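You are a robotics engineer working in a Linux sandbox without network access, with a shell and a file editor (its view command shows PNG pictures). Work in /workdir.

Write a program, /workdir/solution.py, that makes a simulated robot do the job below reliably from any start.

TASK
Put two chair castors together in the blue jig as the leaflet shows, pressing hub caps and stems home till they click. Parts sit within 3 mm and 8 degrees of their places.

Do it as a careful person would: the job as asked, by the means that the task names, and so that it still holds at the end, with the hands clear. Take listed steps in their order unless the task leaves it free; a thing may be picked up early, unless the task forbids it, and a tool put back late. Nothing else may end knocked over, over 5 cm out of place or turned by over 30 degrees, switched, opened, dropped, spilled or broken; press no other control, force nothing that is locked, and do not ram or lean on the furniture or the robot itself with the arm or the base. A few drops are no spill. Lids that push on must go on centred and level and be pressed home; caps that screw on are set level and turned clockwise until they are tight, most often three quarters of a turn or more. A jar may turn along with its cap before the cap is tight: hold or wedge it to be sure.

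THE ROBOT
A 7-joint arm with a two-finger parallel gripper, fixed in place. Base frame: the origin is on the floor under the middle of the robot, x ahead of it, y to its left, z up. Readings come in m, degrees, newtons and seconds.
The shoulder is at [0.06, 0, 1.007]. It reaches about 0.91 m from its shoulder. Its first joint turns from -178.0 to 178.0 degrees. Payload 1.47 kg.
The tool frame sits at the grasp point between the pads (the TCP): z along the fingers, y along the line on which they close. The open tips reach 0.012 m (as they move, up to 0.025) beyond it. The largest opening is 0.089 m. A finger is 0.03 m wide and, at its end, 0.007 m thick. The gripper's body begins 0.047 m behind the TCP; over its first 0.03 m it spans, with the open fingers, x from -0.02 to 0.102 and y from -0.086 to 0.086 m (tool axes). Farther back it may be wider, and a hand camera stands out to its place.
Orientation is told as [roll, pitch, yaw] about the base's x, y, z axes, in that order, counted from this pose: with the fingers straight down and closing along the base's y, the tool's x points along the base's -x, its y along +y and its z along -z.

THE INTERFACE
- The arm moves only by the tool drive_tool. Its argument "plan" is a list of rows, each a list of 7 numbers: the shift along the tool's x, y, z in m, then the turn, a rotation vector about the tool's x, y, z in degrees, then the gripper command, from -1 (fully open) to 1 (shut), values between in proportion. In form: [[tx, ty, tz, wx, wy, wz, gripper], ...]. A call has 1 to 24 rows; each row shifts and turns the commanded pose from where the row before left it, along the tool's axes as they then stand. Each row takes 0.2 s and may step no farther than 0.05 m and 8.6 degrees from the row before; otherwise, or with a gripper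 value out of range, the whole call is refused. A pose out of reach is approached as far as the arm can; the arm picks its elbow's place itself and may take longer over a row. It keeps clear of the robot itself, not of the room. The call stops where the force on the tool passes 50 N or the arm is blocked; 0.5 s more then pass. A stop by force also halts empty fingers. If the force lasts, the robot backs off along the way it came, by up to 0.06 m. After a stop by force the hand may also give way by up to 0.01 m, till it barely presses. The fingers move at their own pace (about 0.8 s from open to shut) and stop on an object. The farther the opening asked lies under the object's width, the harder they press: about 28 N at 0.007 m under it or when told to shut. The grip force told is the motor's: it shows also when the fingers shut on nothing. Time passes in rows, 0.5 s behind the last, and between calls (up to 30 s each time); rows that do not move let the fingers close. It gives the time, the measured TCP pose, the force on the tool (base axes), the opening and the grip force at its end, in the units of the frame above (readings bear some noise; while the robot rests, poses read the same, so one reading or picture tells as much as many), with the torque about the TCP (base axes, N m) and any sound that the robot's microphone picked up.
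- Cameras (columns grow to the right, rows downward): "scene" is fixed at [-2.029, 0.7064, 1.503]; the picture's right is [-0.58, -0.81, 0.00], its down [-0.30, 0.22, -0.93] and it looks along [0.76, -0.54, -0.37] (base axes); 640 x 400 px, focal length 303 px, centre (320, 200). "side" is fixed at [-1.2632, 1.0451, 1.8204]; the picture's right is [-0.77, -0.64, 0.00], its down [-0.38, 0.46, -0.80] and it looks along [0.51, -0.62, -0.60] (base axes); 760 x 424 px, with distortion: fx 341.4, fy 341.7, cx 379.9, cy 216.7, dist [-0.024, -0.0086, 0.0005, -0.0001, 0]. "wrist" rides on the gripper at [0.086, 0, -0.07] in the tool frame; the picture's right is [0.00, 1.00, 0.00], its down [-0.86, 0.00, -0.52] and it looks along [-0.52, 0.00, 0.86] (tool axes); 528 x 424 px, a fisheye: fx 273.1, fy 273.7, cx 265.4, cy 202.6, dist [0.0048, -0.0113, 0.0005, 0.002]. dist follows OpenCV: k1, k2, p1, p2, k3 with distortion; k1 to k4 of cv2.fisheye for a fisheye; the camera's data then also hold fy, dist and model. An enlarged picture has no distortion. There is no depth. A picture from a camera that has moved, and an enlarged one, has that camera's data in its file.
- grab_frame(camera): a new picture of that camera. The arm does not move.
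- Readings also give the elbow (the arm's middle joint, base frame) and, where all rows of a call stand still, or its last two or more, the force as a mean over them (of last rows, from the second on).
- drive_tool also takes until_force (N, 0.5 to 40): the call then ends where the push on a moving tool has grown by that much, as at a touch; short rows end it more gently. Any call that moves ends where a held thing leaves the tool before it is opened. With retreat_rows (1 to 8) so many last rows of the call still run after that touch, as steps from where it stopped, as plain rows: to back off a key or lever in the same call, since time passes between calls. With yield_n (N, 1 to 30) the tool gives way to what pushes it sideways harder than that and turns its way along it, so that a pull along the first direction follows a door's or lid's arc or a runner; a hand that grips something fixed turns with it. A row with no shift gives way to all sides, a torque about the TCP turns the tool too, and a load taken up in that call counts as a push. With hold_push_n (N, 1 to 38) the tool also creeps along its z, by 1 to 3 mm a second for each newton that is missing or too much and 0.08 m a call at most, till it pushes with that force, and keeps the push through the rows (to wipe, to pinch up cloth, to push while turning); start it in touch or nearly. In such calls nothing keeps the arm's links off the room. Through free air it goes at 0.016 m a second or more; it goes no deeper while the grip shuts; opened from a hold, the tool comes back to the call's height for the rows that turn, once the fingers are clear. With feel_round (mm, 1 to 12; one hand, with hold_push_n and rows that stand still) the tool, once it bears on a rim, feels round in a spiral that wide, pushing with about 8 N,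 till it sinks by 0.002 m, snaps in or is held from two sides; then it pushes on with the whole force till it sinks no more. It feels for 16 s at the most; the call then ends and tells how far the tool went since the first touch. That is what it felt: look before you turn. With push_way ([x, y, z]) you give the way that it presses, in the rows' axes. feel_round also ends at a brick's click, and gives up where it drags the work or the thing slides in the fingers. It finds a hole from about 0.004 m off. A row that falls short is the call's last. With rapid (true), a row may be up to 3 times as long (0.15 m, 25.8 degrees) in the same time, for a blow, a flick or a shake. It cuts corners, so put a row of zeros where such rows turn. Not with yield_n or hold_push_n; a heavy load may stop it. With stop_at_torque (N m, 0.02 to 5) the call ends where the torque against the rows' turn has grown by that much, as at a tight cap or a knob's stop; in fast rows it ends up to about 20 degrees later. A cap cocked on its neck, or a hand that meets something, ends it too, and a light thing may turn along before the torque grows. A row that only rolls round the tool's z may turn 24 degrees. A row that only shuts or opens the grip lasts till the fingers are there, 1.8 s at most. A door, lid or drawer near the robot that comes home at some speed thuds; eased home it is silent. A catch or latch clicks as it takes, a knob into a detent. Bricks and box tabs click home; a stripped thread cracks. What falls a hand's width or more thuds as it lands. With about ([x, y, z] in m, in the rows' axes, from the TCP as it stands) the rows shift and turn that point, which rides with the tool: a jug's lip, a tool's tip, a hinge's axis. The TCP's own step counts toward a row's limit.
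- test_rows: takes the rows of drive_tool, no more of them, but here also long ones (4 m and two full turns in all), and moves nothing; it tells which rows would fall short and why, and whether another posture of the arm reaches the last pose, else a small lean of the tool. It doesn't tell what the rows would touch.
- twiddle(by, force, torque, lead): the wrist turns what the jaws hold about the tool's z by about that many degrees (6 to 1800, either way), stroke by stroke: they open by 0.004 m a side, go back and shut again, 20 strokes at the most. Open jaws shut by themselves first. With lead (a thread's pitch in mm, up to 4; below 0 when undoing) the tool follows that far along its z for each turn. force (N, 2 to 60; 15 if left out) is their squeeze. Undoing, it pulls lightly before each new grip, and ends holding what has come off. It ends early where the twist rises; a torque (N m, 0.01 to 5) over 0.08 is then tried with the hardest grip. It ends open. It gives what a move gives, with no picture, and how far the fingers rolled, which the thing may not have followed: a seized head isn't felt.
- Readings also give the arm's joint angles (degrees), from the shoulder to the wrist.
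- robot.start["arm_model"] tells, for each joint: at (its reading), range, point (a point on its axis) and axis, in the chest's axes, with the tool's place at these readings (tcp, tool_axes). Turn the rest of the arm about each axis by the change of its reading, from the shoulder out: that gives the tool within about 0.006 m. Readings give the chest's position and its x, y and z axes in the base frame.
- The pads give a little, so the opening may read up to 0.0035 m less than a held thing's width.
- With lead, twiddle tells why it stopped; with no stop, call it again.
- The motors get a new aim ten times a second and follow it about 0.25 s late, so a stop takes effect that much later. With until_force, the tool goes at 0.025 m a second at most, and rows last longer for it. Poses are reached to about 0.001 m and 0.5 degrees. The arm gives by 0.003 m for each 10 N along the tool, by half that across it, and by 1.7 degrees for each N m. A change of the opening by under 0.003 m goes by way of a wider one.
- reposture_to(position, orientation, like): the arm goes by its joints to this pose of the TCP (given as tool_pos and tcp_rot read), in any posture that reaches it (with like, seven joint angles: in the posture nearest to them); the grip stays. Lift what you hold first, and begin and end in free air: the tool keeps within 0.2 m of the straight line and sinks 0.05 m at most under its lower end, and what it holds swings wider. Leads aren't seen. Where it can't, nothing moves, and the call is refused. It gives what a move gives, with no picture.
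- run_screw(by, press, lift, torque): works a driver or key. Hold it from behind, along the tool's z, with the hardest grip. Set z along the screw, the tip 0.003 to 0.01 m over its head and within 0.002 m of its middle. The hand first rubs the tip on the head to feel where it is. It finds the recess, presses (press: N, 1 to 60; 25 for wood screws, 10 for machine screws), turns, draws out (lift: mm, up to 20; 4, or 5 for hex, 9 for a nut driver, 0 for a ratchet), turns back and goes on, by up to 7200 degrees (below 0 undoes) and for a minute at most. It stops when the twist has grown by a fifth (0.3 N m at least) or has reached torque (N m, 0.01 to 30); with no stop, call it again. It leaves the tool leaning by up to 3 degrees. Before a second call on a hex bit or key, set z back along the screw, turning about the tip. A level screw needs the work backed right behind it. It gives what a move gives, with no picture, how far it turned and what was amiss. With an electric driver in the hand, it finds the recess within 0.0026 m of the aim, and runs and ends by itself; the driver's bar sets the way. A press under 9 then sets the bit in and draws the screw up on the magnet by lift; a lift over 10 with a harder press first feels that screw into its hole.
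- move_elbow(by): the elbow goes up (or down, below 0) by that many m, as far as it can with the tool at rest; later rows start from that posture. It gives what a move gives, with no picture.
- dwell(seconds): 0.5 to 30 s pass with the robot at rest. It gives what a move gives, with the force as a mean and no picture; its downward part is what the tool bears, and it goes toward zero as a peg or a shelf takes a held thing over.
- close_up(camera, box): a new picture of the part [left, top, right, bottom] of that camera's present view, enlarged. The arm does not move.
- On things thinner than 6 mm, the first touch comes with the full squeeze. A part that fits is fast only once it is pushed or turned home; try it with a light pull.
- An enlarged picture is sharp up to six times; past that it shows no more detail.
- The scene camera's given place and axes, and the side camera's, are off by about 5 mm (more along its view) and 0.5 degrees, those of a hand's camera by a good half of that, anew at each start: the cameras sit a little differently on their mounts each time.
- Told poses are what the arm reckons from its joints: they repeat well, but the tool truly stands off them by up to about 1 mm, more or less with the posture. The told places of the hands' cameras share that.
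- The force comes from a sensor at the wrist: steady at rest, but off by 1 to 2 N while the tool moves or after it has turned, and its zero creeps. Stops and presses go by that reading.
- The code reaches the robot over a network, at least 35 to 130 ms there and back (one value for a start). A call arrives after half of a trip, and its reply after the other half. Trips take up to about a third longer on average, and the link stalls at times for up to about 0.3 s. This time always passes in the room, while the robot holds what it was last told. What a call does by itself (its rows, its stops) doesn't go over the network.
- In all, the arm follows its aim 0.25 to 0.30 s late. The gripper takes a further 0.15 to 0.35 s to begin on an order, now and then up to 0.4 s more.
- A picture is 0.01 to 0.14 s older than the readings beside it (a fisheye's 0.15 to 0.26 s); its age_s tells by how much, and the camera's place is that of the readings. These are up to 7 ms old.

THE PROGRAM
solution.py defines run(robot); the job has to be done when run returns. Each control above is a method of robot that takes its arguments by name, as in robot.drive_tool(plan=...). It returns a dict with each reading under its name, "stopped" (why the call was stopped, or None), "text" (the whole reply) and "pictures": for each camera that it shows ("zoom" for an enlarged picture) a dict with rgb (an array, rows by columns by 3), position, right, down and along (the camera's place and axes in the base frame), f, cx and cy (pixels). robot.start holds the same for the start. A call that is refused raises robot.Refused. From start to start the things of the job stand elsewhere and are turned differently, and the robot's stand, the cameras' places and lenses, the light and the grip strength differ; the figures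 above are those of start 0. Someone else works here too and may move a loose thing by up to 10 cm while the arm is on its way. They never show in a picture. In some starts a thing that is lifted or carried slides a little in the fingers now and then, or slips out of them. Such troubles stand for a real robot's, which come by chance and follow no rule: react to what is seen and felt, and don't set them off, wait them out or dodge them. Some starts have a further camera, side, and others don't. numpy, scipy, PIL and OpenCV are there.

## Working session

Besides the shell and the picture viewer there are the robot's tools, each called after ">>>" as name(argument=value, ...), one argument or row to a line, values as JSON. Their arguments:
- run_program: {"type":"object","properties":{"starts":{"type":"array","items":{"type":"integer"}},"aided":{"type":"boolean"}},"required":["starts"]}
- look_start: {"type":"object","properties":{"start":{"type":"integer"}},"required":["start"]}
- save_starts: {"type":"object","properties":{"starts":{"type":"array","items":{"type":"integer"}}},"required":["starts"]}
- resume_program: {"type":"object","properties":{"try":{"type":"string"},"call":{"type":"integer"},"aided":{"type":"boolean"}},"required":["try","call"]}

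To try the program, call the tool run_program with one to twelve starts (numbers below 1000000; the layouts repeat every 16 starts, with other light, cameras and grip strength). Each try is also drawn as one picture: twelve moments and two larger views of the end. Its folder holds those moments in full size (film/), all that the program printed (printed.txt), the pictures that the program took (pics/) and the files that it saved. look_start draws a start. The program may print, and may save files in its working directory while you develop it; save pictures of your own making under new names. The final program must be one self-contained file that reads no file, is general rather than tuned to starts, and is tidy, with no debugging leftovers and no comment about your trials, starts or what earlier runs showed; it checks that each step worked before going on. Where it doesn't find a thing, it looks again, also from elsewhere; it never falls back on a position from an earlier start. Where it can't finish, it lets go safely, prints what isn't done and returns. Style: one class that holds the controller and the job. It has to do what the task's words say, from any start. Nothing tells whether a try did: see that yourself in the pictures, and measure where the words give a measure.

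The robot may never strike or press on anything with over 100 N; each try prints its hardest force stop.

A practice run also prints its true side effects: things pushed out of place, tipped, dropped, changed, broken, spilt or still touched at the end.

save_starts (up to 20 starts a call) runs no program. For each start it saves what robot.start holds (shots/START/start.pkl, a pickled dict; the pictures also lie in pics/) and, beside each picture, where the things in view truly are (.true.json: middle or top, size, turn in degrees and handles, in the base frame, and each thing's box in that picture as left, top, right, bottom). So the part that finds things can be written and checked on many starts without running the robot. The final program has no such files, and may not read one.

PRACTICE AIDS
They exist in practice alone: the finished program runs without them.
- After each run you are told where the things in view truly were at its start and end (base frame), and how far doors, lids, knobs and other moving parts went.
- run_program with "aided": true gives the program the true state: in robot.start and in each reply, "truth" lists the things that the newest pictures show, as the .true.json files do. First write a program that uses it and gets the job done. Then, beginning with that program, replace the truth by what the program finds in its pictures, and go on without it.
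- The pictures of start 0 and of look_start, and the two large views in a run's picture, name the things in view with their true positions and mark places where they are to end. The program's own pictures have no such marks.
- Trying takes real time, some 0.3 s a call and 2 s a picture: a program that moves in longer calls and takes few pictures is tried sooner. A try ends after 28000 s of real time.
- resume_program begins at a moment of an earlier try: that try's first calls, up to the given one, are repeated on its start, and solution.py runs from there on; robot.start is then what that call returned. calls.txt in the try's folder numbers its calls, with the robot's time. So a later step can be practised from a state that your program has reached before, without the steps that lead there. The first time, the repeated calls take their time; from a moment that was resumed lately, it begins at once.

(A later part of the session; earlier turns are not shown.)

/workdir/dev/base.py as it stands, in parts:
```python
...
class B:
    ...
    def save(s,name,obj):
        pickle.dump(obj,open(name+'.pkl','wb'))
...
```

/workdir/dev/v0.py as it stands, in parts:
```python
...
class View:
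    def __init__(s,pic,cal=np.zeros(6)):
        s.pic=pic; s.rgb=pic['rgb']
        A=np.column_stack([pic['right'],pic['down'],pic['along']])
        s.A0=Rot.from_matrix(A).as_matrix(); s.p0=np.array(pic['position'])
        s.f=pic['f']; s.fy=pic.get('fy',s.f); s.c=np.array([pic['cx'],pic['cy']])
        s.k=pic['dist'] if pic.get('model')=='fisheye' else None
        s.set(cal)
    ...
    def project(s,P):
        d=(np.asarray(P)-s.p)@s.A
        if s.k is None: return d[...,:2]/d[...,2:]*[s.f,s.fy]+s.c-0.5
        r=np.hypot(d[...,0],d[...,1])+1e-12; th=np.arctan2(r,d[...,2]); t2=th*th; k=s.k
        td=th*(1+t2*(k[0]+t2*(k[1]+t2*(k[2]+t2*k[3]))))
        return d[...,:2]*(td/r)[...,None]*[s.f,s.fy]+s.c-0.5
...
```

View /tmp/a.png

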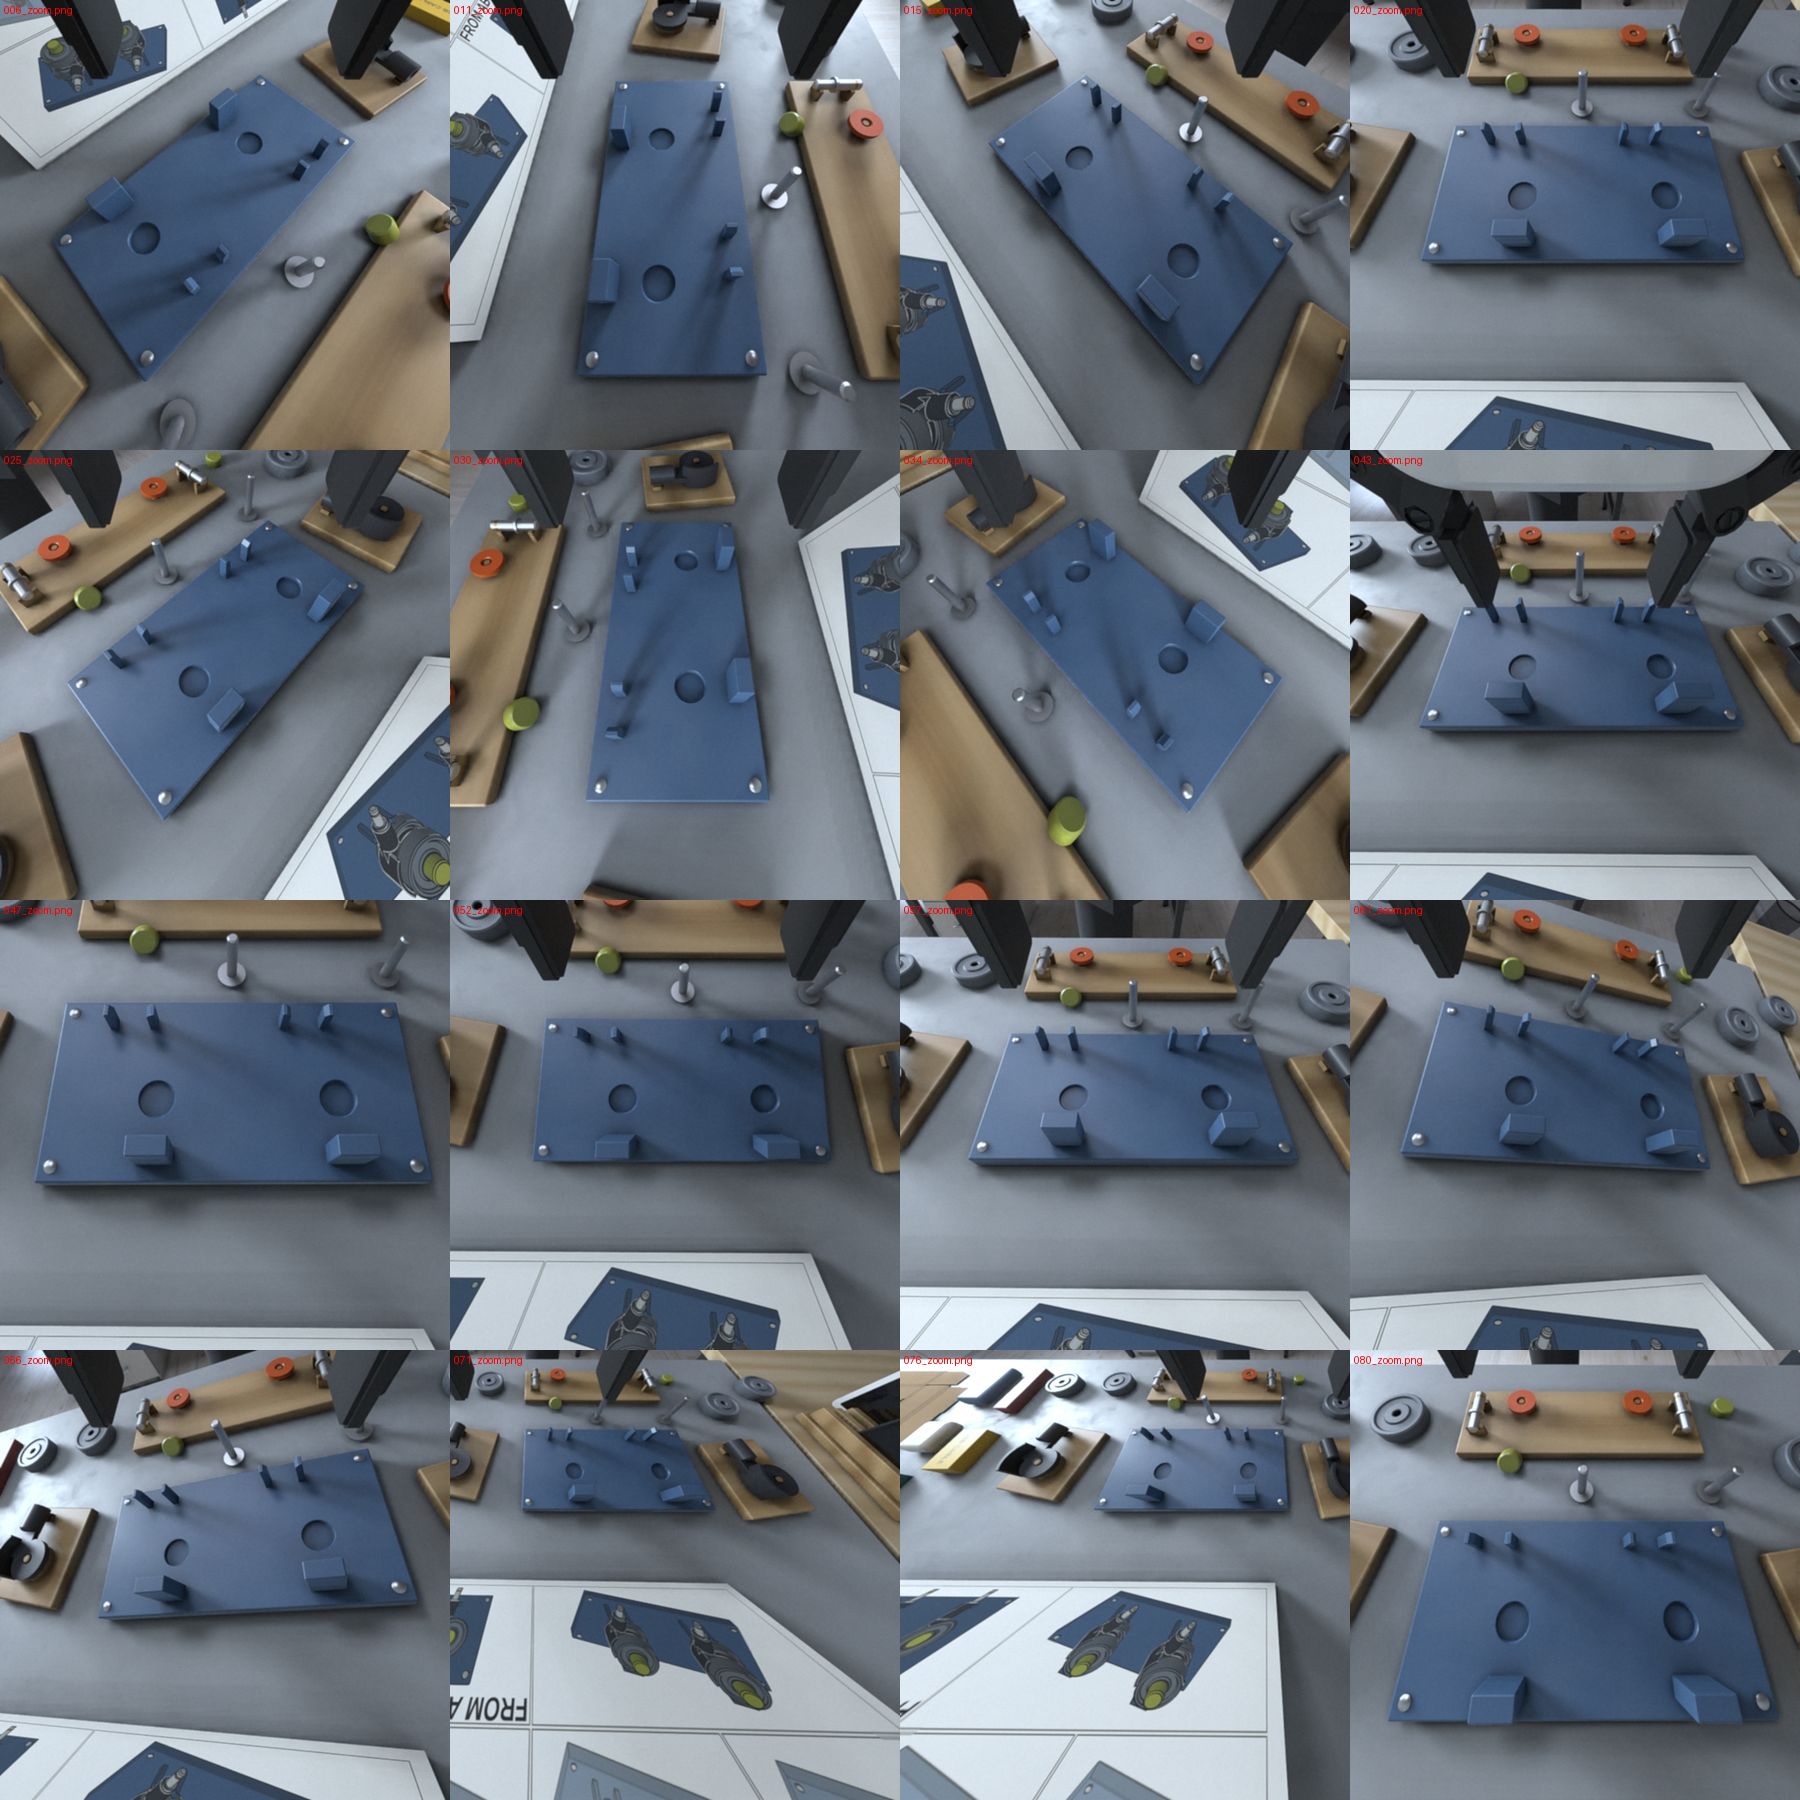

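View /tmp/b.png

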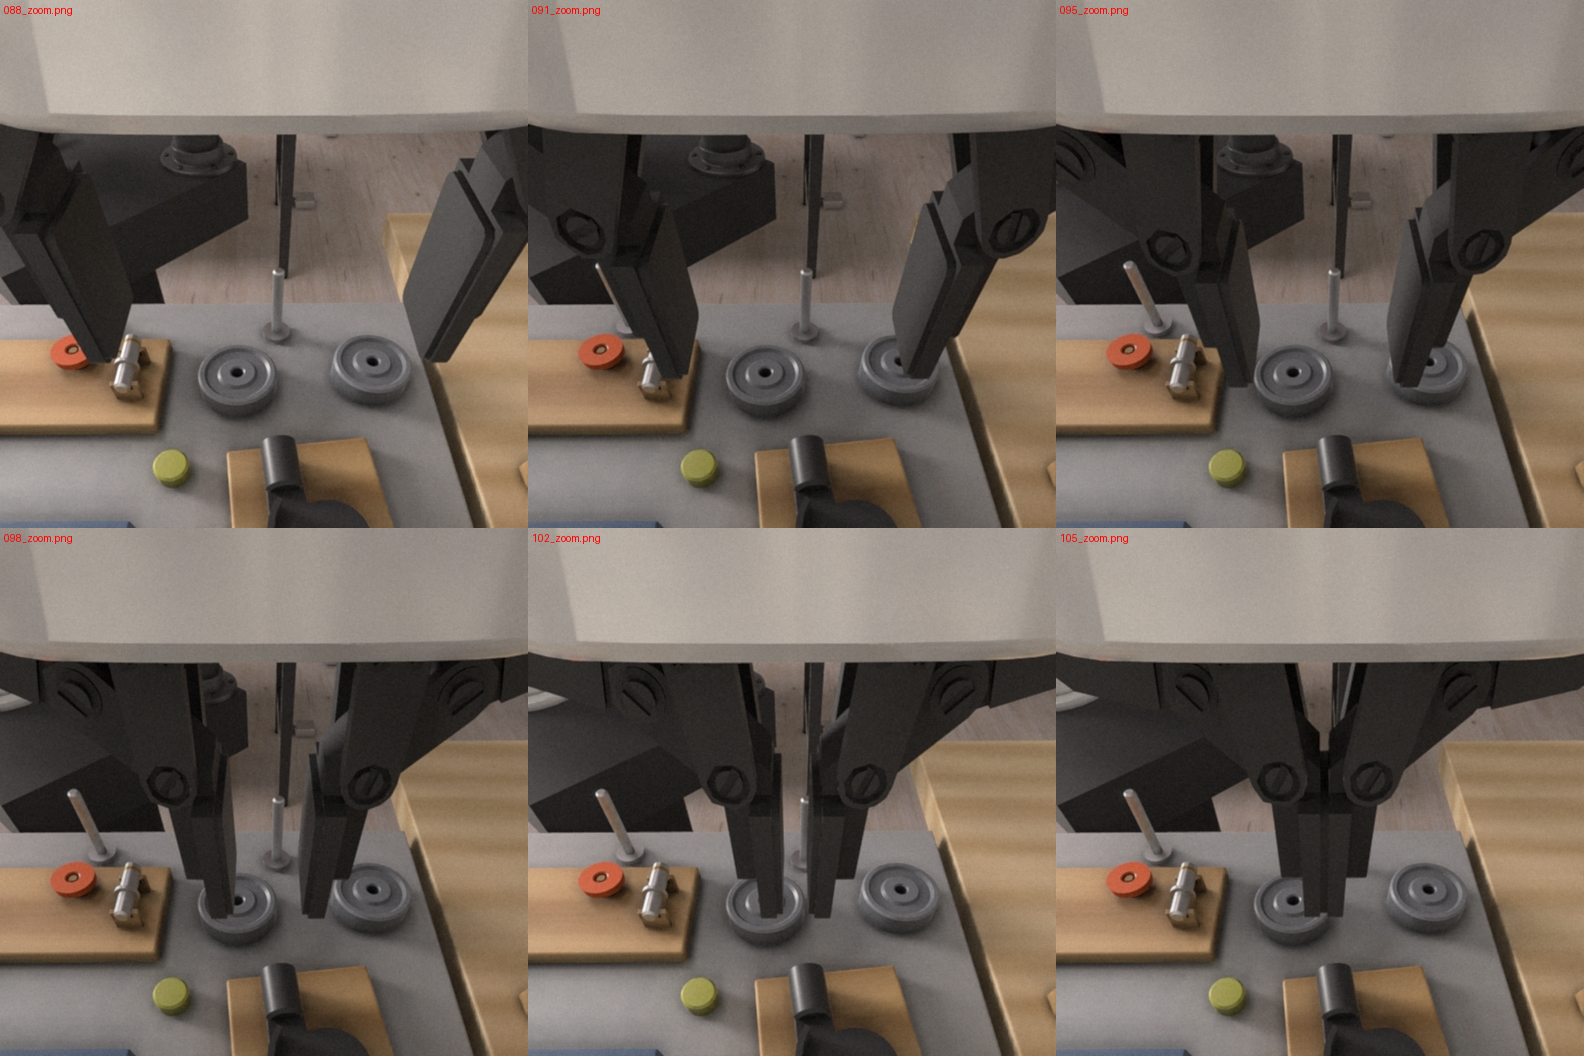

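```bash
cd /workdir; cat > /tmp/t4.py <<'E'
import pickle,json,numpy as np,sys,time
sys.path.insert(0,'dev')
from v0 import *
from base import U,V,Z
from PIL import Image
rows=[]
for s,J in ((0,(-0.12,0.695)),(4,(-0.07,0.545)),(8,(-0.07,0.695))):
    log=pickle.load(open(f'runs/005_start{s}/log.pkl','rb'))
    J=J[0]*U+J[1]*V+0.744*Z
    for su,sv in ((-1,-1),(1,1)):
      row=[]
      for e in log[:16:2]:
        v=View(e['pic']); g=np.arange(-0.02,0.02,0.0002)
        P=J+su*0.11*U+sv*0.05*V+g[None,:,None]*U-g[:,None,None]*V
        px=v.project(P).astype(np.float32)
        row.append(cv2.remap(v.rgb,px[...,0],px[...,1],cv2.INTER_CUBIC))
      rows.append(np.hstack(row))
Image.fromarray(np.vstack(rows)).save('/tmp/a.png')
E
python3 /tmp/t4.py
```

```text
(no output)
```

View /tmp/a.png

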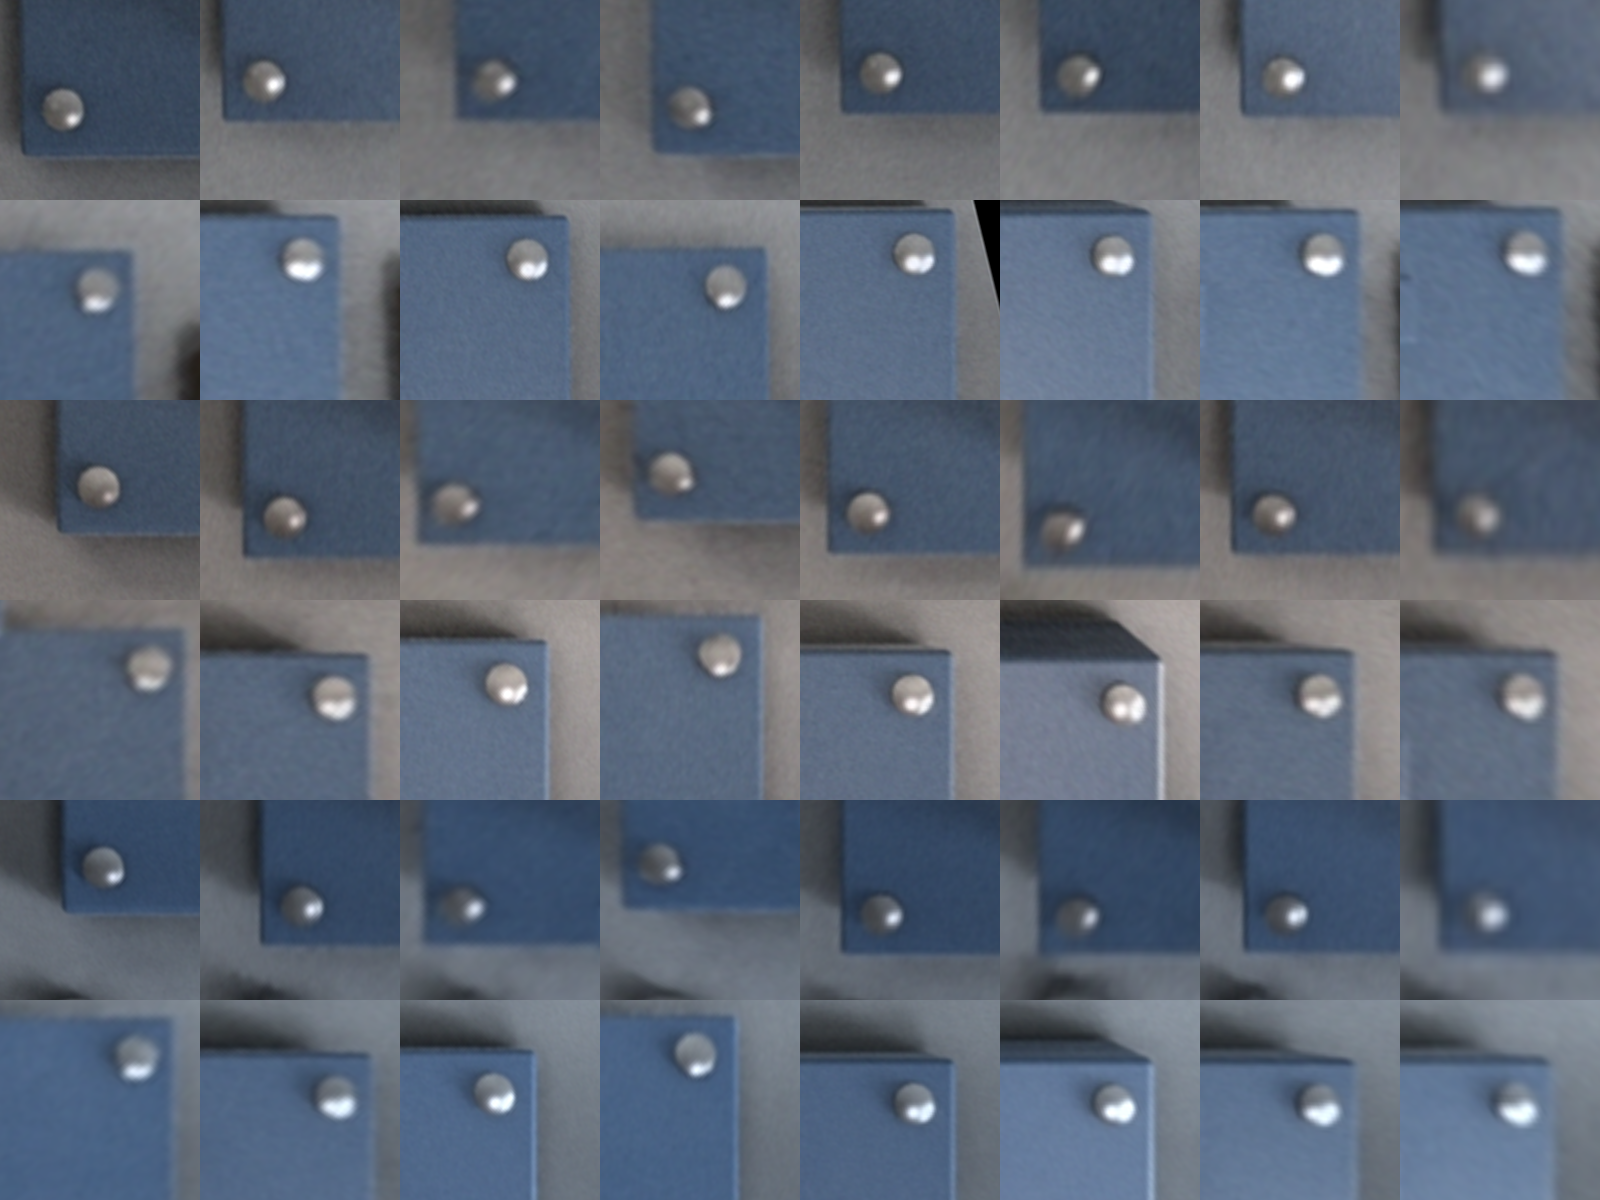

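```bash
cd /workdir; cat > dev/vis.py <<'E'
from types import SimpleNamespace

import cv2
import numpy as np
from scipy.optimize import least_squares
from scipy.spatial.transform import Rotation

MM = 0.001
X, Y, Z = np.eye(3)


# ---------------------------------------------------------------- frames

def turn(vector):
    """Rotation matrix of a rotation vector given in degrees."""
    return Rotation.from_rotvec(np.asarray(vector, float), degrees=True).as_matrix()


def frame(origin=(0, 0, 0), axes=np.eye(3)):
    pose = np.eye(4)
    pose[:3, :3], pose[:3, 3] = axes, origin
    return pose


def carry(pose, points):
    return np.asarray(points) @ pose[:3, :3].T + pose[:3, 3]


def unit(vectors):
    return vectors / (np.linalg.norm(vectors, axis=-1, keepdims=True) + 1e-12)


# ---------------------------------------------------------------- solids (sizes in mm)

def box(low, high):
    low, high = np.array(low) * MM, np.array(high) * MM
    return SimpleNamespace(pose=frame((low + high) / 2), half=(high - low) / 2, profile=None)


def lathe(profile, pose=np.eye(4), arc=None):
    """Solid of revolution about z; profile lists the (radius, z) corners of its section."""
    profile = np.array(profile, float)
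    low = np.array([-profile[:, 0].max(), profile[:, 1].min()]) - 1
    size = np.array([profile[:, 0].max(), profile[:, 1].max()]) + 1 - low
    section = np.zeros(np.ceil(size[::-1] * 20).astype(int), np.uint8)
    for mirror in (1, -1):
        corners = np.round((profile * [mirror, 1] - low) * 20).astype(np.int32)
        cv2.fillPoly(section, [corners], 1)
    field = (cv2.distanceTransform(1 - section, cv2.DIST_L2, 5)
             - cv2.distanceTransform(section, cv2.DIST_L2, 5)) * MM / 20
    return SimpleNamespace(pose=pose, profile=profile * MM, field=field, low=low * MM,
                           arc=None if arc is None else np.radians(arc))


def placed(solids, pose):
    return [SimpleNamespace(**{**vars(s), "pose": pose @ s.pose}) for s in solids]


def distance(solids, points):
    """Distance of points from a set of solids, below zero inside them."""
    nearest = np.full(points.shape[:-1], np.inf)
    for s in solids:
        p = (points - s.pose[:3, 3]) @ s.pose[:3, :3]
        if s.profile is None:
            q = np.abs(p) - s.half
            d = np.linalg.norm(np.maximum(q, 0), axis=-1) + np.minimum(q.max(-1), 0)
        else:
            r = np.hypot(p[..., 0], p[..., 1])
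            cell = (np.stack([r, p[..., 2]], -1) - s.low) * 20 / MM
            index = np.clip(np.round(cell), 0, np.array(s.field.shape[::-1]) - 1)
            d = s.field[index[..., 1].astype(int), index[..., 0].astype(int)]
            d = d + np.linalg.norm(cell - index, axis=-1) * MM / 20
            if s.arc is not None:
                beyond = np.abs(np.arctan2(p[..., 1], p[..., 0]) - s.arc.mean()) - np.ptp(s.arc) / 2
                d = np.where(beyond > 0, np.hypot(np.maximum(d, 0), r * beyond), d)
        nearest = np.minimum(nearest, d)
    return nearest


def edges_of(solid, eye, spacing):
    """Points and tangents on a solid's creases and on its outline as seen from eye."""
    lines, points, tangents = [], [], []
    if solid.profile is None:
        for k in range(3):
            for a, b in ((1, 1), (1, -1), (-1, 1), (-1, -1)):
                lines.append([np.roll([end, a, b], k) * solid.half for end in (-1, 1)])
    else:
        eye = carry(np.linalg.inv(solid.pose), eye)
        first, last = (-np.pi, np.pi) if solid.arc is None else solid.arc
        for (r, z), (r2, z2) in zip(solid.profile, np.roll(solid.profile, -1, 0)):
            if r > 0:
                n = max(8, int(r * (last - first) / spacing))
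                a = first + (np.arange(n) + 0.5) / n * (last - first)
                points.append(np.column_stack([r * np.cos(a), r * np.sin(a), np.full(n, z)]))
                tangents.append(np.column_stack([-np.sin(a), np.cos(a), np.zeros(n)]))
            if min(r, r2) > 0 and abs(z2 - z) > 2 * spacing:
                angles = [] if solid.arc is None else list(solid.arc)
                ratio = (r + (eye[2] - z) * (r2 - r) / (z2 - z)) / (np.hypot(*eye[:2]) + 1e-9)
                if abs(ratio) < 1 and z2 > z:
                    both = np.arctan2(eye[1], eye[0]) + np.array([-1, 1]) * np.arccos(ratio)
                    angles += [a for a in (both + np.pi) % (2 * np.pi) - np.pi if first <= a <= last]
                lines += [[np.array([q * np.cos(a), q * np.sin(a), h]) for q, h in ((r, z), (r2, z2))]
                          for a in angles]
    for a, b in lines:
        n = max(1, int(np.linalg.norm(b - a) / spacing))
        points.append(a + (b - a) * ((np.arange(n) + 0.5) / n)[:, None])
        tangents.append(np.tile(unit(b - a), (n, 1)))
    return carry(solid.pose, np.vstack(points)), np.vstack(tangents) @ solid.pose[:3, :3].T


def visible_edges(solids, eye, spacing, screens=()):
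    """The edge points of solids that neither they nor the screens hide from eye."""
    points, tangents = (np.vstack(a) for a in zip(*(edges_of(s, eye, spacing) for s in solids)))
    near = np.r_[0, np.geomspace(0.4 * MM, 70 * MM, 50)]
    rays = points[:, None] + unit(eye - points)[:, None] * near[:, None]
    seen = distance(solids, rays).min(1) > -0.12 * MM
    if screens:
        rays = points[:, None] + unit(eye - points)[:, None] * np.arange(2, 90, 2)[:, None] * MM
        seen &= distance(screens, rays).min(1) > 0
    return points[seen], tangents[seen]


# ---------------------------------------------------------------- pictures

def make_view(picture, mount=np.eye(4)):
    """A picture with its camera; mount is the camera's true pose in its told frame."""
    axes = Rotation.from_matrix(np.column_stack([picture[k] for k in ("right", "down", "along")]))
    told = frame(picture["position"], axes.as_matrix())
    return SimpleNamespace(
        rgb=picture.get("rgb"), told=told, pose=told @ mount, maps={},
        focal=np.array([picture["f"], picture.get("fy", picture["f"])]),
        centre=np.array([picture["cx"], picture["cy"]]) - 0.5,
        fisheye=picture["dist"] if picture.get("model") == "fisheye" else None)


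def project(view, points):
    p = (np.asarray(points) - view.pose[:3, 3]) @ view.pose[:3, :3]
    if view.fisheye is None:
        return p[..., :2] / np.maximum(p[..., 2:], 1e-3) * view.focal + view.centre
    r = np.hypot(p[..., 0], p[..., 1]) + 1e-12
    angle = np.arctan2(r, p[..., 2])
    bent = angle * np.polyval([*view.fisheye[::-1], 1], angle ** 2)
    return p[..., :2] * (bent / r)[..., None] * view.focal + view.centre


def sample(image, pixels):
    """Interpolated values of an image at any array of pixels, zero outside it."""
    flat = pixels.reshape(-1, 2).astype(np.float32)
    padded = np.resize(flat, (-(-len(flat) // 1024), 1024, 2))
    values = cv2.remap(image, padded, None, cv2.INTER_LINEAR)
    return values.reshape(-1, *image.shape[2:])[:len(flat)].reshape(pixels.shape[:-1] + image.shape[2:])


def log_colour(view, blur):
    return np.log(cv2.GaussianBlur(view.rgb.astype(np.float32), (0, 0), blur) + 12)


def edge_maps(view, blur):
    """Colour gradients, their noise level, and edge directions as doubled angles."""
    if blur not in view.maps:
        image = log_colour(view, blur)
        grey = image.mean(-1, keepdims=True)
        image = np.dstack([grey, (image - grey)[..., ::2]])
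        gx, gy = (cv2.Sobel(image, cv2.CV_32F, *d, ksize=1) / 2 for d in ((1, 0), (0, 1)))
        xx, yy, xy = (gx * gx).sum(-1), (gy * gy).sum(-1), (gx * gy).sum(-1)
        noise = max(np.sqrt(np.median(xx + yy)), 0.002 / blur)
        ways = np.dstack([xx - yy, 2 * xy]) / (xx + yy + (3 * noise) ** 2)[..., None]
        view.maps[blur] = SimpleNamespace(gx=gx, gy=gy, noise=noise, ways=ways.astype(np.float32))
    return view.maps[blur]


def normals_at(view, points, tangents):
    pixels = project(view, points)
    along = unit(project(view, points + tangents * 0.1 * MM) - pixels)
    return pixels, np.stack([-along[..., 1], along[..., 0]], -1)


def edge_score(view, points, tangents, shifts, blur):
    """For each shift of the model edges, how well the picture's edges lie along them (-1 to 1)."""
    _, n = normals_at(view, points + shifts.mean(0), tangents)
    doubled = np.column_stack([n[:, 0] ** 2 - n[:, 1] ** 2, 2 * n[:, 0] * n[:, 1]]).astype(np.float32)
    ways = sample(edge_maps(view, blur).ways, project(view, shifts[:, None] + points))
    return np.einsum("spk,pk->s", ways, doubled) / len(points)


def nearest_edges(view, points, tangents, reach, blur):
    """Across each model edge point, the picture's edge: its pixel, normal and weight."""
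    maps = edge_maps(view, blur)
    pixels, normals = normals_at(view, points, tangents)
    steps = np.arange(-reach - 0.5, reach + 0.6, 0.5)
    strip = pixels[:, None] + normals[:, None] * steps[:, None]
    slope = 0
    for aside in (-1.5, 0, 1.5):
        at = strip + (normals[:, ::-1] * [aside, -aside])[:, None]
        slope = slope + (sample(maps.gx, at) * normals[:, None, :1] + sample(maps.gy, at) * normals[:, None, 1:])
    strength = np.linalg.norm(slope, axis=-1) / 3 / maps.noise
    left, mid, right = strength[:, :-2], strength[:, 1:-1], strength[:, 2:]
    merit = np.sqrt(mid) * np.exp(-(steps[1:-1] / reach) ** 2) * ((mid > left) & (mid >= right))
    best = np.arange(len(points)), merit.argmax(1)
    left, mid, right = left[best], mid[best], right[best]
    offset = steps[1:-1][best[1]] + np.clip((left - right) / (left - 2 * mid + right - 1e-9), -1, 1) / 4
    inside = ((pixels > reach + 3) & (pixels < np.array(view.rgb.shape[1::-1]) - reach - 3)).all(1)
    weight = np.clip((mid - 1.5) / 3, 0, 1) * (merit[best] > 0) * inside
    return pixels + normals * offset[:, None], normals, weight


def nudged(pose, step):
    """A pose shifted (mm) and turned about its own origin (degrees), both in base axes."""
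    return frame(pose[:3, 3] + step[:3] * MM, turn(step[3:]) @ pose[:3, :3])


def pixel_size(view, point):
    return np.linalg.norm(point - view.pose[:3, 3]) / view.focal[0]


def model_edges(view, solids, pose, screens=(), spacing=None):
    """A model's edges that show in a view, in the model's own frame."""
    back = np.linalg.inv(pose)
    spacing = spacing or max(0.6 * MM, 3 * pixel_size(view, pose[:3, 3]))
    return visible_edges(solids, carry(back, view.pose[:3, 3]), spacing, placed(screens, back))


def search(view, solids, pose, reach, angles=(0,), screens=(), axes=(X, Y), axis=Z):
    """The best match of a model within reach of a pose, shifted along two axes and turned about one."""
    size = pixel_size(view, pose[:3, 3])
    step = max(size * 1.5, reach / 20)
    blur = round(max(1.0, 0.7 * step / size), 1)
    grid = np.arange(-reach, reach + step / 2, step)
    shifts = (grid[:, None, None] * axes[0] + grid[:, None] * axes[1]).reshape(-1, 3)
    points, tangents = model_edges(view, solids, pose, screens, max(1.5 * MM, 4 * size))
    best = (-1, pose)
    for angle in angles:
        turned = nudged(pose, np.r_[0, 0, 0, axis * angle])
        scores = edge_score(view, carry(turned, points), tangents @ turned[:3, :3].T, shifts, blur)
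        if scores.max() > best[0]:
            best = (scores.max(), frame(shifts[scores.argmax()]) @ turned)
    return best[1]


def refine(views, solids, pose, slack, screens=(), reaches=(6, 4, 2.5, 2)):
    """Fits a model's edges to pictures; slack (mm, degrees) tells how far each freedom may be off.

    Returns the pose and the share of the visible edge points that the pictures bear out."""
    slack, start, step = np.maximum(np.array(slack, float), 1e-3), pose, np.zeros(6)
    edges = [model_edges(view, solids, pose, screens) for view in views]
    for reach in reaches:
        pose = nudged(start, step)
        found = [nearest_edges(view, carry(pose, p), t @ pose[:3, :3].T, reach, 1.0)
                 for view, (p, t) in zip(views, edges)]

        def misses(step):
            moved = nudged(start, step)
            return np.concatenate([((project(view, carry(moved, p)) - pixels) * normals).sum(1)
                                   for view, (p, _), (pixels, normals, _) in zip(views, edges, found)])

        weight = np.concatenate([f[2] for f in found])
        for _ in range(5):
            miss = misses(step)
            slopes = np.column_stack([(misses(step + d) - miss) / 0.01 for d in np.eye(6) * 0.01])
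            w = 0.1 * weight / (1 + (miss / (0.3 * reach)) ** 2) ** 2
            step = step - np.linalg.solve(slopes.T * w @ slopes + np.diag(slack ** -2),
                                          slopes.T @ (w * miss) + step / slack ** 2)
    return nudged(start, step), float(np.mean(weight * (np.abs(misses(step)) < 1.2)))
E
cat > dev/tools.py <<'E'
import pickle,json,sys,time,glob
import numpy as np, cv2
from PIL import Image
sys.path.insert(0,'/workdir/dev')
np.set_printoptions(precision=2,suppress=True,linewidth=200)
U=np.array([1,-1,0])/2**.5; V=np.array([1,1,0])/2**.5
def loadpic(path):
    d=json.load(open(path[:-4]+'.json')); d['rgb']=np.array(Image.open(path).convert('RGB'))
    for k in ('position','right','down','along','dist'):
        if k in d: d[k]=np.array(d[k])
    return d
def grid(ims,cols,out='/tmp/a.png',size=None):
    if size: ims=[cv2.resize(i,(size,int(size*i.shape[0]/i.shape[1])),interpolation=cv2.INTER_AREA) for i in ims]
    h=max(i.shape[0] for i in ims); w=max(i.shape[1] for i in ims)
    rows=(len(ims)+cols-1)//cols
    W=np.zeros((rows*h,cols*w,3),np.uint8)
    for k,i in enumerate(ims): W[k//cols*h:k//cols*h+i.shape[0],k%cols*w:k%cols*w+i.shape[1]]=i
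    Image.fromarray(W).save(out)
def overlay(M,view,items,scale=1.5,gain=1.0,text=None,screens=(),spacing=None):
    im=cv2.resize(np.clip(view.rgb*gain,0,255).astype(np.uint8),None,fx=scale,fy=scale,interpolation=cv2.INTER_CUBIC)
    for solids,pose in items:
        p,t=M.model_edges(view,solids,pose,screens,spacing)
        for q in (M.project(view,M.carry(pose,p))+0.5)*scale-0.5:
            if abs(q).max()<5000: cv2.circle(im,(int(q[0]*16),int(q[1]*16)),10,(0,255,0),-1,cv2.LINE_AA,4)
    im=np.ascontiguousarray(im[::-1,::-1])
    if text: cv2.putText(im,text,(5,18),0,0.55,(255,0,0),2)
    return im
E
cat > /tmp/t5.py <<'E'
import sys; sys.path.insert(0,'/workdir/dev')
from tools import *
from vis import *
import vis
SC=[(a*118,b*58) for a in(-1,1) for b in (-1,1)]
screw=lathe([(0,0),(4.2,0),(0,0.3)])
screws=[placed([screw],frame([a*MM,b*MM,0]))[0] for a,b in SC]
plate=[box([-127,-67,-1],[127,67,0])]
CAL={}
for s,J in ((0,(-0.12,0.695)),(4,(-0.07,0.545)),(8,(-0.07,0.695))):
    log=pickle.load(open(f'runs/005_start{s}/log.pkl','rb'))[:16]
    J=frame(J[0]*U+J[1]*V+0.744*Z,turn(Z*-45))
    obs=[];ims=[]
    for e in log:
        v=make_view(e['pic'])
        P=search(v,screws,J,0.012,angles=(-1,0,1))
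        P,q=refine([v],screws,P,[5,5,5,1,1,2])
        qs=[]
        for k,(a,b) in enumerate(SC):
            c=P@frame([a*MM,b*MM,0])
            c=search(v,[screw],c,0.002)
            c,q=refine([v],[screw],c,[2,2,0,0,0,0],reaches=(3,2,2))
            qs.append(q)
            if q>0.5: obs.append((v,k,project(v,c[:3,3]),e))
        #print(e['tag'],np.array(qs))
    def fit(obs,free=True):
        def res(x):
            M=frame(x[:3]*MM,turn(x[3:6])); out=[]
            for v,k,px,e in obs:
                v.pose=v.told@M
                P=carry(J,(np.r_[SC[k],0]+x[6+3*k:9+3*k])*MM)
                out.append((project(v,P)-px)*pixel_size(v,P)/MM)
            return np.concatenate(out)
        r=least_squares(res,np.zeros(18),loss='soft_l1',f_scale=0.3)
        return r
    r=fit(obs); print('start',s,len(obs),'mount',r.x[:6],'rms',r.fun.std()); P=np.c_[SC,np.zeros(4)]+r.x[6:].reshape(4,3); print(P, np.linalg.norm(P[0]-P[2]),np.linalg.norm(P[1]-P[3]),np.linalg.norm(P[0]-P[1]),np.linalg.norm(P[2]-P[3]))
    CAL[s]=(frame(r.x[:3]*MM,turn(r.x[3:6])),carry(J,P*MM))
    f=r.fun.reshape(-1,2)
    for e in log: print('  ',e['tag'],np.array([f[i] for i,o in enumerate(obs) if o[3] is e]).ravel())
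    for name,sel in (('yaw only+h',range(9)),('few',(0,2,4,6,9,11)),('few2',(1,3,5,10,12))):
        r=fit([o for o in obs if any(o[3] is log[i] for i in sel)]); print('   ',name,r.x[:6],r.fun.std())
pickle.dump(CAL,open('dev/cal.pkl','wb'))
E
python3 /tmp/t5.py
```

```text
start 0 18 mount [ 1.41  2.39  2.59 -0.31 -0.39  0.3 ] rms 3.285890279303521
[[-112.71  -48.02    2.8 ]
 [-113.54   54.09    1.67]
 [ 114.7   -48.27   -0.68]
 [ 111.74   53.41    3.  ]] 227.43310892078657 225.28854534456718 102.121739712557 101.7898536306681
   ('yaw', 0) [ 0. -0.]
   ('yaw', -45) [ 0.18 -0.14]
   ('yaw', -90) [0.02 0.03]
   ('yaw', -135) [0.72 0.36]
   ('yaw', -180) [ 0.36 -0.06]
   ('yaw', -225) [-0.36 -0.12]
   ('yaw', -270) [0.08 0.18]
   ('h', 0.09) [0.22 0.53]
   ('h', 0.25) [-0.55  0.56]
   ('tilt', array([ 0.71, -0.71,  0.  ])) [ 7.16 -5.68 -0.07  0.29]
   ('tilt', array([-0.71,  0.71, -0.  ])) [0.25 0.  ]
   ('tilt', array([0.71, 0.71, 0.  ])) [ 0.2  -0.   -1.65 17.52]
   ('tilt', array([-0.71, -0.71, -0.  ])) [-0.31 -0.46]
   ('shift', array([ 0.07, -0.07,  0.  ])) [ 0.02 -0.37]
   ('shift', array([-0.07,  0.07, -0.  ])) [-1.05  0.05]
   ('shift', array([-0.07, -0.07, -0.  ])) [-0.26 -0.35]
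    yaw only+h [ 3.68 -7.9  21.61 -0.33 -0.82 -0.07] 0.12862028273980958
    few [  2.02 -29.49 185.24   3.5   -3.22   4.32] 1.2502108398973876e-09
    few2 [ 0.68  8.2  -2.83  0.57  0.01 -0.47] 1.6424698888258216e-09
start 4 21 mount [ 0.28 -2.99  1.06  0.04  0.24  0.16] rms 0.9225918108028438
[[-110.91  -46.65   11.27]
 [-114.82   50.16    3.82]
 [ 113.13  -48.      2.81]
 [ 112.95   53.61    2.62]] 224.2043489910873 227.80156505214572 97.1748851029687 101.61881307069002
   ('yaw', 0) [0.41 0.05]
   ('yaw', -45) [-0.44 -0.05]
   ('yaw', -90) [ 0.17 -0.63]
   ('yaw', -135) [ 0.46 -0.02]
   ('yaw', -180) [-0.23 -0.4   0.25 -0.25]
   ('yaw', -225) [-0.06  0.07]
   ('yaw', -270) [-1.94  0.07  0.33 -0.09]
   ('h', 0.09) [-0.06 -0.13]
   ('h', 0.25) [-0.08  0.22]
   ('tilt', array([ 0.71, -0.71,  0.  ])) [ 0.62 -0.47]
   ('tilt', array([-0.71,  0.71, -0.  ])) [-1.99  4.53 -0.91  0.16]
   ('tilt', array([0.71, 0.71, 0.  ])) [ 0.43 -0.05  0.87 -0.35]
   ('tilt', array([-0.71, -0.71, -0.  ])) [-0.35  0.09]
   ('shift', array([ 0.07, -0.07,  0.  ])) [ 0.05  0.07 -1.65  0.65]
   ('shift', array([-0.07,  0.07, -0.  ])) [-0.12  0.29]
   ('shift', array([-0.07, -0.07, -0.  ])) [0.26 0.04]
    yaw only+h [ 72.54  85.96 -42.36   1.16 -31.88  51.94] 0.27180032750035293
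    few [  2.42   6.7  -64.58  -0.38   0.37  -2.55] 0.0408739106958108
    few2 [-0.43 -0.69 -5.55  0.44  1.7  -5.55] 7.871049776571197e-08
start 8 18 mount [ 3.48  0.83  0.58  1.34 -0.75  0.08] rms 2.4301463552092124
[[-113.55  -55.75    2.66]
 [-111.13   55.41    4.69]
 [ 116.65  -45.58    8.31]
 [ 111.85   53.3     3.88]] 230.4969807888622 222.9875278248164 111.20257151036324 99.09455128708845
   ('yaw', 0) []
   ('yaw', -45) [0.21 0.24]
   ('yaw', -90) [0.18 0.03]
   ('yaw', -135) [ 5.06 -4.83]
   ('yaw', -180) [ 0.07 -0.17]
   ('yaw', -225) [ 2.64 -0.26  0.35 -0.1 ]
   ('yaw', -270) [-0.35 -1.59  0.1   0.71]
   ('h', 0.09) [ 0.02  0.02 -2.7  -0.65]
   ('h', 0.25) [1.47 2.53]
   ('tilt', array([ 0.71, -0.71,  0.  ])) [-0.74  0.3 ]
   ('tilt', array([-0.71,  0.71, -0.  ])) []
   ('tilt', array([0.71, 0.71, 0.  ])) [-0.53 -2.27 -0.7   1.55]
   ('tilt', array([-0.71, -0.71, -0.  ])) [-0.69 -1.44]
   ('shift', array([ 0.07, -0.07,  0.  ])) []
   ('shift', array([-0.07,  0.07, -0.  ])) [0.18 0.32 0.06 0.03]
   ('shift', array([-0.07, -0.07, -0.  ])) [-0.23 11.32]
    yaw only+h [  25.84   89.92 -153.88    1.1    -7.32    9.81] 0.8121364821053629
    few [ -1.35 -31.21 177.69   1.59   4.14 -14.96] 2.8522048044424265e-08
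    few2 [-0.91 -0.54 -5.42  0.02  0.56  1.02] 3.0434027468079573e-09
```

```bash
cd /workdir; sed -i 's/a\*118,b\*58/a*113,b*51/; s/0.744\*Z/0.746*Z/; s/4.2,0/4.0,0/' /tmp/t5.py; python3 /tmp/t5.py
```

```text
start 0 61 mount [ 1.18  3.34  1.62 -0.24 -0.32  0.09] rms 0.5585756226397046
[[-113.53  -48.53    0.62]
 [-113.87   53.68    0.78]
 [ 111.83  -47.58    2.19]
 [ 111.63   54.05    1.52]] 225.36546064521636 225.50787986373305 102.20747060684458 101.63211792037384
   ('yaw', 0) [-0.35 -0.03 -0.08 -0.02  0.61  0.26  0.85  0.45]
   ('yaw', -45) [-0.03  0.04  0.23 -0.17  1.11  0.26  0.85  0.02]
   ('yaw', -90) [ 0.16  0.01 -0.11  0.5  -0.7  -0.25 -0.46 -0.33]
   ('yaw', -135) [ 0.18 -0.22  0.37  0.08 -0.21  0.03]
   ('yaw', -180) [-0.18  0.37 -0.45  0.24  0.32 -0.22  0.38  0.1 ]
   ('yaw', -225) [-0.    0.32 -0.03  0.3  -0.09 -0.29 -0.13 -0.19]
   ('yaw', -270) [ 0.79  0.11  0.74  0.12 -0.02 -0.22 -0.4  -0.4 ]
   ('h', 0.09) [-0.29 -0.48  0.28  0.05 -1.17  0.77 -0.71  0.07]
   ('h', 0.25) [ 0.34 -0.05  0.23 -0.45 -0.15  0.71  0.33 -0.41]
   ('tilt', array([ 0.71, -0.71,  0.  ])) [ 0.22 -0.08 -0.39 -0.33 -0.45  0.01  0.45 -0.06]
   ('tilt', array([-0.71,  0.71, -0.  ])) [ 0.15 -0.24  0.49  0.17  0.37  0.4 ]
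   ('tilt', array([0.71, 0.71, 0.  ])) [-0.06 -0.13  0.69 -0.33 -0.16  1.24  0.1   0.14]
   ('tilt', array([-0.71, -0.71, -0.  ])) [ 0.02 -0.35 -0.06 -0.16 -0.07 -1.55 -0.59 -0.07]
   ('shift', array([ 0.07, -0.07,  0.  ])) [-0.36  0.56 -1.14  0.65 -1.62  0.12]
   ('shift', array([-0.07,  0.07, -0.  ])) [-1.34  0.69 -0.62 -1.02  1.66 -2.6  -0.78  0.45]
   ('shift', array([-0.07, -0.07, -0.  ])) [ 0.48  0.09  0.55  0.03 -0.46  0.15  0.03 -0.61]
    yaw only+h [ 5.47  8.1  -5.35 -0.25 -1.91  2.85] 0.3916011082737048
    few [  0.81 -16.29 102.17   0.02  -0.48   0.46] 0.2973150781467713
    few2 [ 2.64  2.74  4.01 -0.31 -0.57 -0.05] 0.27764052237466946
start 4 62 mount [ 1.09 -2.48 -0.08  0.04  0.14  0.15] rms 0.419002685773564
[[-112.33  -47.97    0.68]
 [-112.24   53.91    1.48]
 [ 113.35  -48.      1.91]
 [ 113.8    53.55    0.77]] 225.68434597715103 226.0385585210416 101.89036792441098 101.55856862526316
   ('yaw', 0) [-0.23 -0.09  0.13 -0.12  0.1   0.32  0.19  0.36]
   ('yaw', -45) [ 0.06 -0.    0.3  -0.26  0.04  0.1   0.73  0.06]
   ('yaw', -90) [ 0.15  0.23  0.03  0.05 -0.25  0.01 -0.14 -0.45]
   ('yaw', -135) [-0.21 -0.22  0.23  0.19 -0.07 -0.33  0.46 -0.02]
   ('yaw', -180) [-0.35  0.12  0.01 -0.29  0.32 -0.32  0.34 -0.56]
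   ('yaw', -225) [-0.01  0.45  0.75 -0.78 -0.03 -0.11 -0.06 -0.55]
   ('yaw', -270) [ 0.19  0.15 -0.25 -0.06 -0.23 -0.08  0.19  0.33]
   ('h', 0.09) [ 0.16 -0.79 -0.56 -0.21 -0.45  0.18 -0.15  0.35]
   ('h', 0.25) [ 0.48 -0.23  0.29  0.1   0.04  0.28  0.25  0.18]
   ('tilt', array([ 0.71, -0.71,  0.  ])) [ 0.07  0.02  0.23  0.4   0.13 -0.01  0.1   0.17]
   ('tilt', array([-0.71,  0.71, -0.  ])) [-0.25 -0.24 -0.27  0.12 -1.3   1.41 -1.27  0.48]
   ('tilt', array([0.71, 0.71, 0.  ])) [-0.58 -0.26  0.   -0.37  0.71 -0.27]
   ('tilt', array([-0.71, -0.71, -0.  ])) [ 0.37  0.26  0.27  0.09 -0.23  0.44 -0.38  0.04]
   ('shift', array([ 0.07, -0.07,  0.  ])) [ 0.34  1.39 -0.68  0.85 -1.15 -0.55]
   ('shift', array([-0.07,  0.07, -0.  ])) [-0.58  0.56 -0.55 -0.08 -0.71 -0.68 -0.02  0.22]
   ('shift', array([-0.07, -0.07, -0.  ])) [ 0.07 -0.13  0.29 -0.19  0.15 -0.41 -0.23  0.  ]
    yaw only+h [-4.68  1.37 -5.82  0.08  2.01 -2.74] 0.27505977289546596
    few [-0.17 -8.64 36.08  0.04  0.61 -0.79] 0.2006807898943561
    few2 [  1.01 -32.29 165.28  -0.04   0.01  -1.36] 0.28460413898123854
start 8 50 mount [ 1.13 -3.08 -4.55  0.08 -0.16 -0.18] rms 0.6034862028360667
[[-113.05  -47.23    0.58]
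 [-113.12   54.95    1.13]
 [ 112.62  -46.83    2.58]
 [ 112.97   54.85    0.84]] 225.67480111216477 226.0864480819167 102.17645460693473 101.6953296161444
   ('yaw', 0) [-0.32  0.11  0.02  0.07  0.8   1.39  0.43  0.36]
   ('yaw', -45) [-0.23  0.31 -0.05  0.19  0.41  0.32]
   ('yaw', -90) [ 0.36 -0.72  0.15 -0.06  0.96 -0.59]
   ('yaw', -135) [-0.76 -0.65  0.12  0.04 -0.73  0.92]
   ('yaw', -180) [-0.28  0.29 -0.4   0.09  0.49 -0.29]
   ('yaw', -225) [ 0.33  0.03  0.51 -0.09  0.71 -0.65]
   ('yaw', -270) [ 0.11 -0.08  0.62 -0.77 -0.44 -0.15  0.39 -0.04]
   ('h', 0.09) [-0.14  0.05]
   ('h', 0.25) [ 0.58  0.01  0.64 -0.22  0.05  0.48]
   ('tilt', array([ 0.71, -0.71,  0.  ])) [-0.24  0.2  -0.49  0.34 -0.41  1.01]
   ('tilt', array([-0.71,  0.71, -0.  ])) [0.76 0.24 0.67 0.24]
   ('tilt', array([0.71, 0.71, 0.  ])) [-0.42 -0.14 -0.61 -0.38 -0.08  0.51]
   ('tilt', array([-0.71, -0.71, -0.  ])) [ 0.01 -0.46  0.06 -0.38 -0.2  -0.67]
   ('shift', array([ 0.07, -0.07,  0.  ])) [-0.09 -0.3   0.21  0.41 -2.65  0.95 -0.55 -0.93]
   ('shift', array([-0.07,  0.07, -0.  ])) [-2.4   0.61 -0.51 -0.36 -0.19 -1.54 -0.11  0.04]
   ('shift', array([-0.07, -0.07, -0.  ])) [ 0.09  0.05 -0.22 -0.01 -0.08  0.12  1.12 -0.17]
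    yaw only+h [ 15.14 -20.79  23.79  -0.14  -4.57   6.94] 0.4099917539175985
    few [ 2.93 -6.08 12.76  0.04 -0.52 -0.43] 0.39044073849098654
    few2 [ -0.04 -10.51  29.17  -0.31   0.1   -0.22] 0.3926283005043961
```

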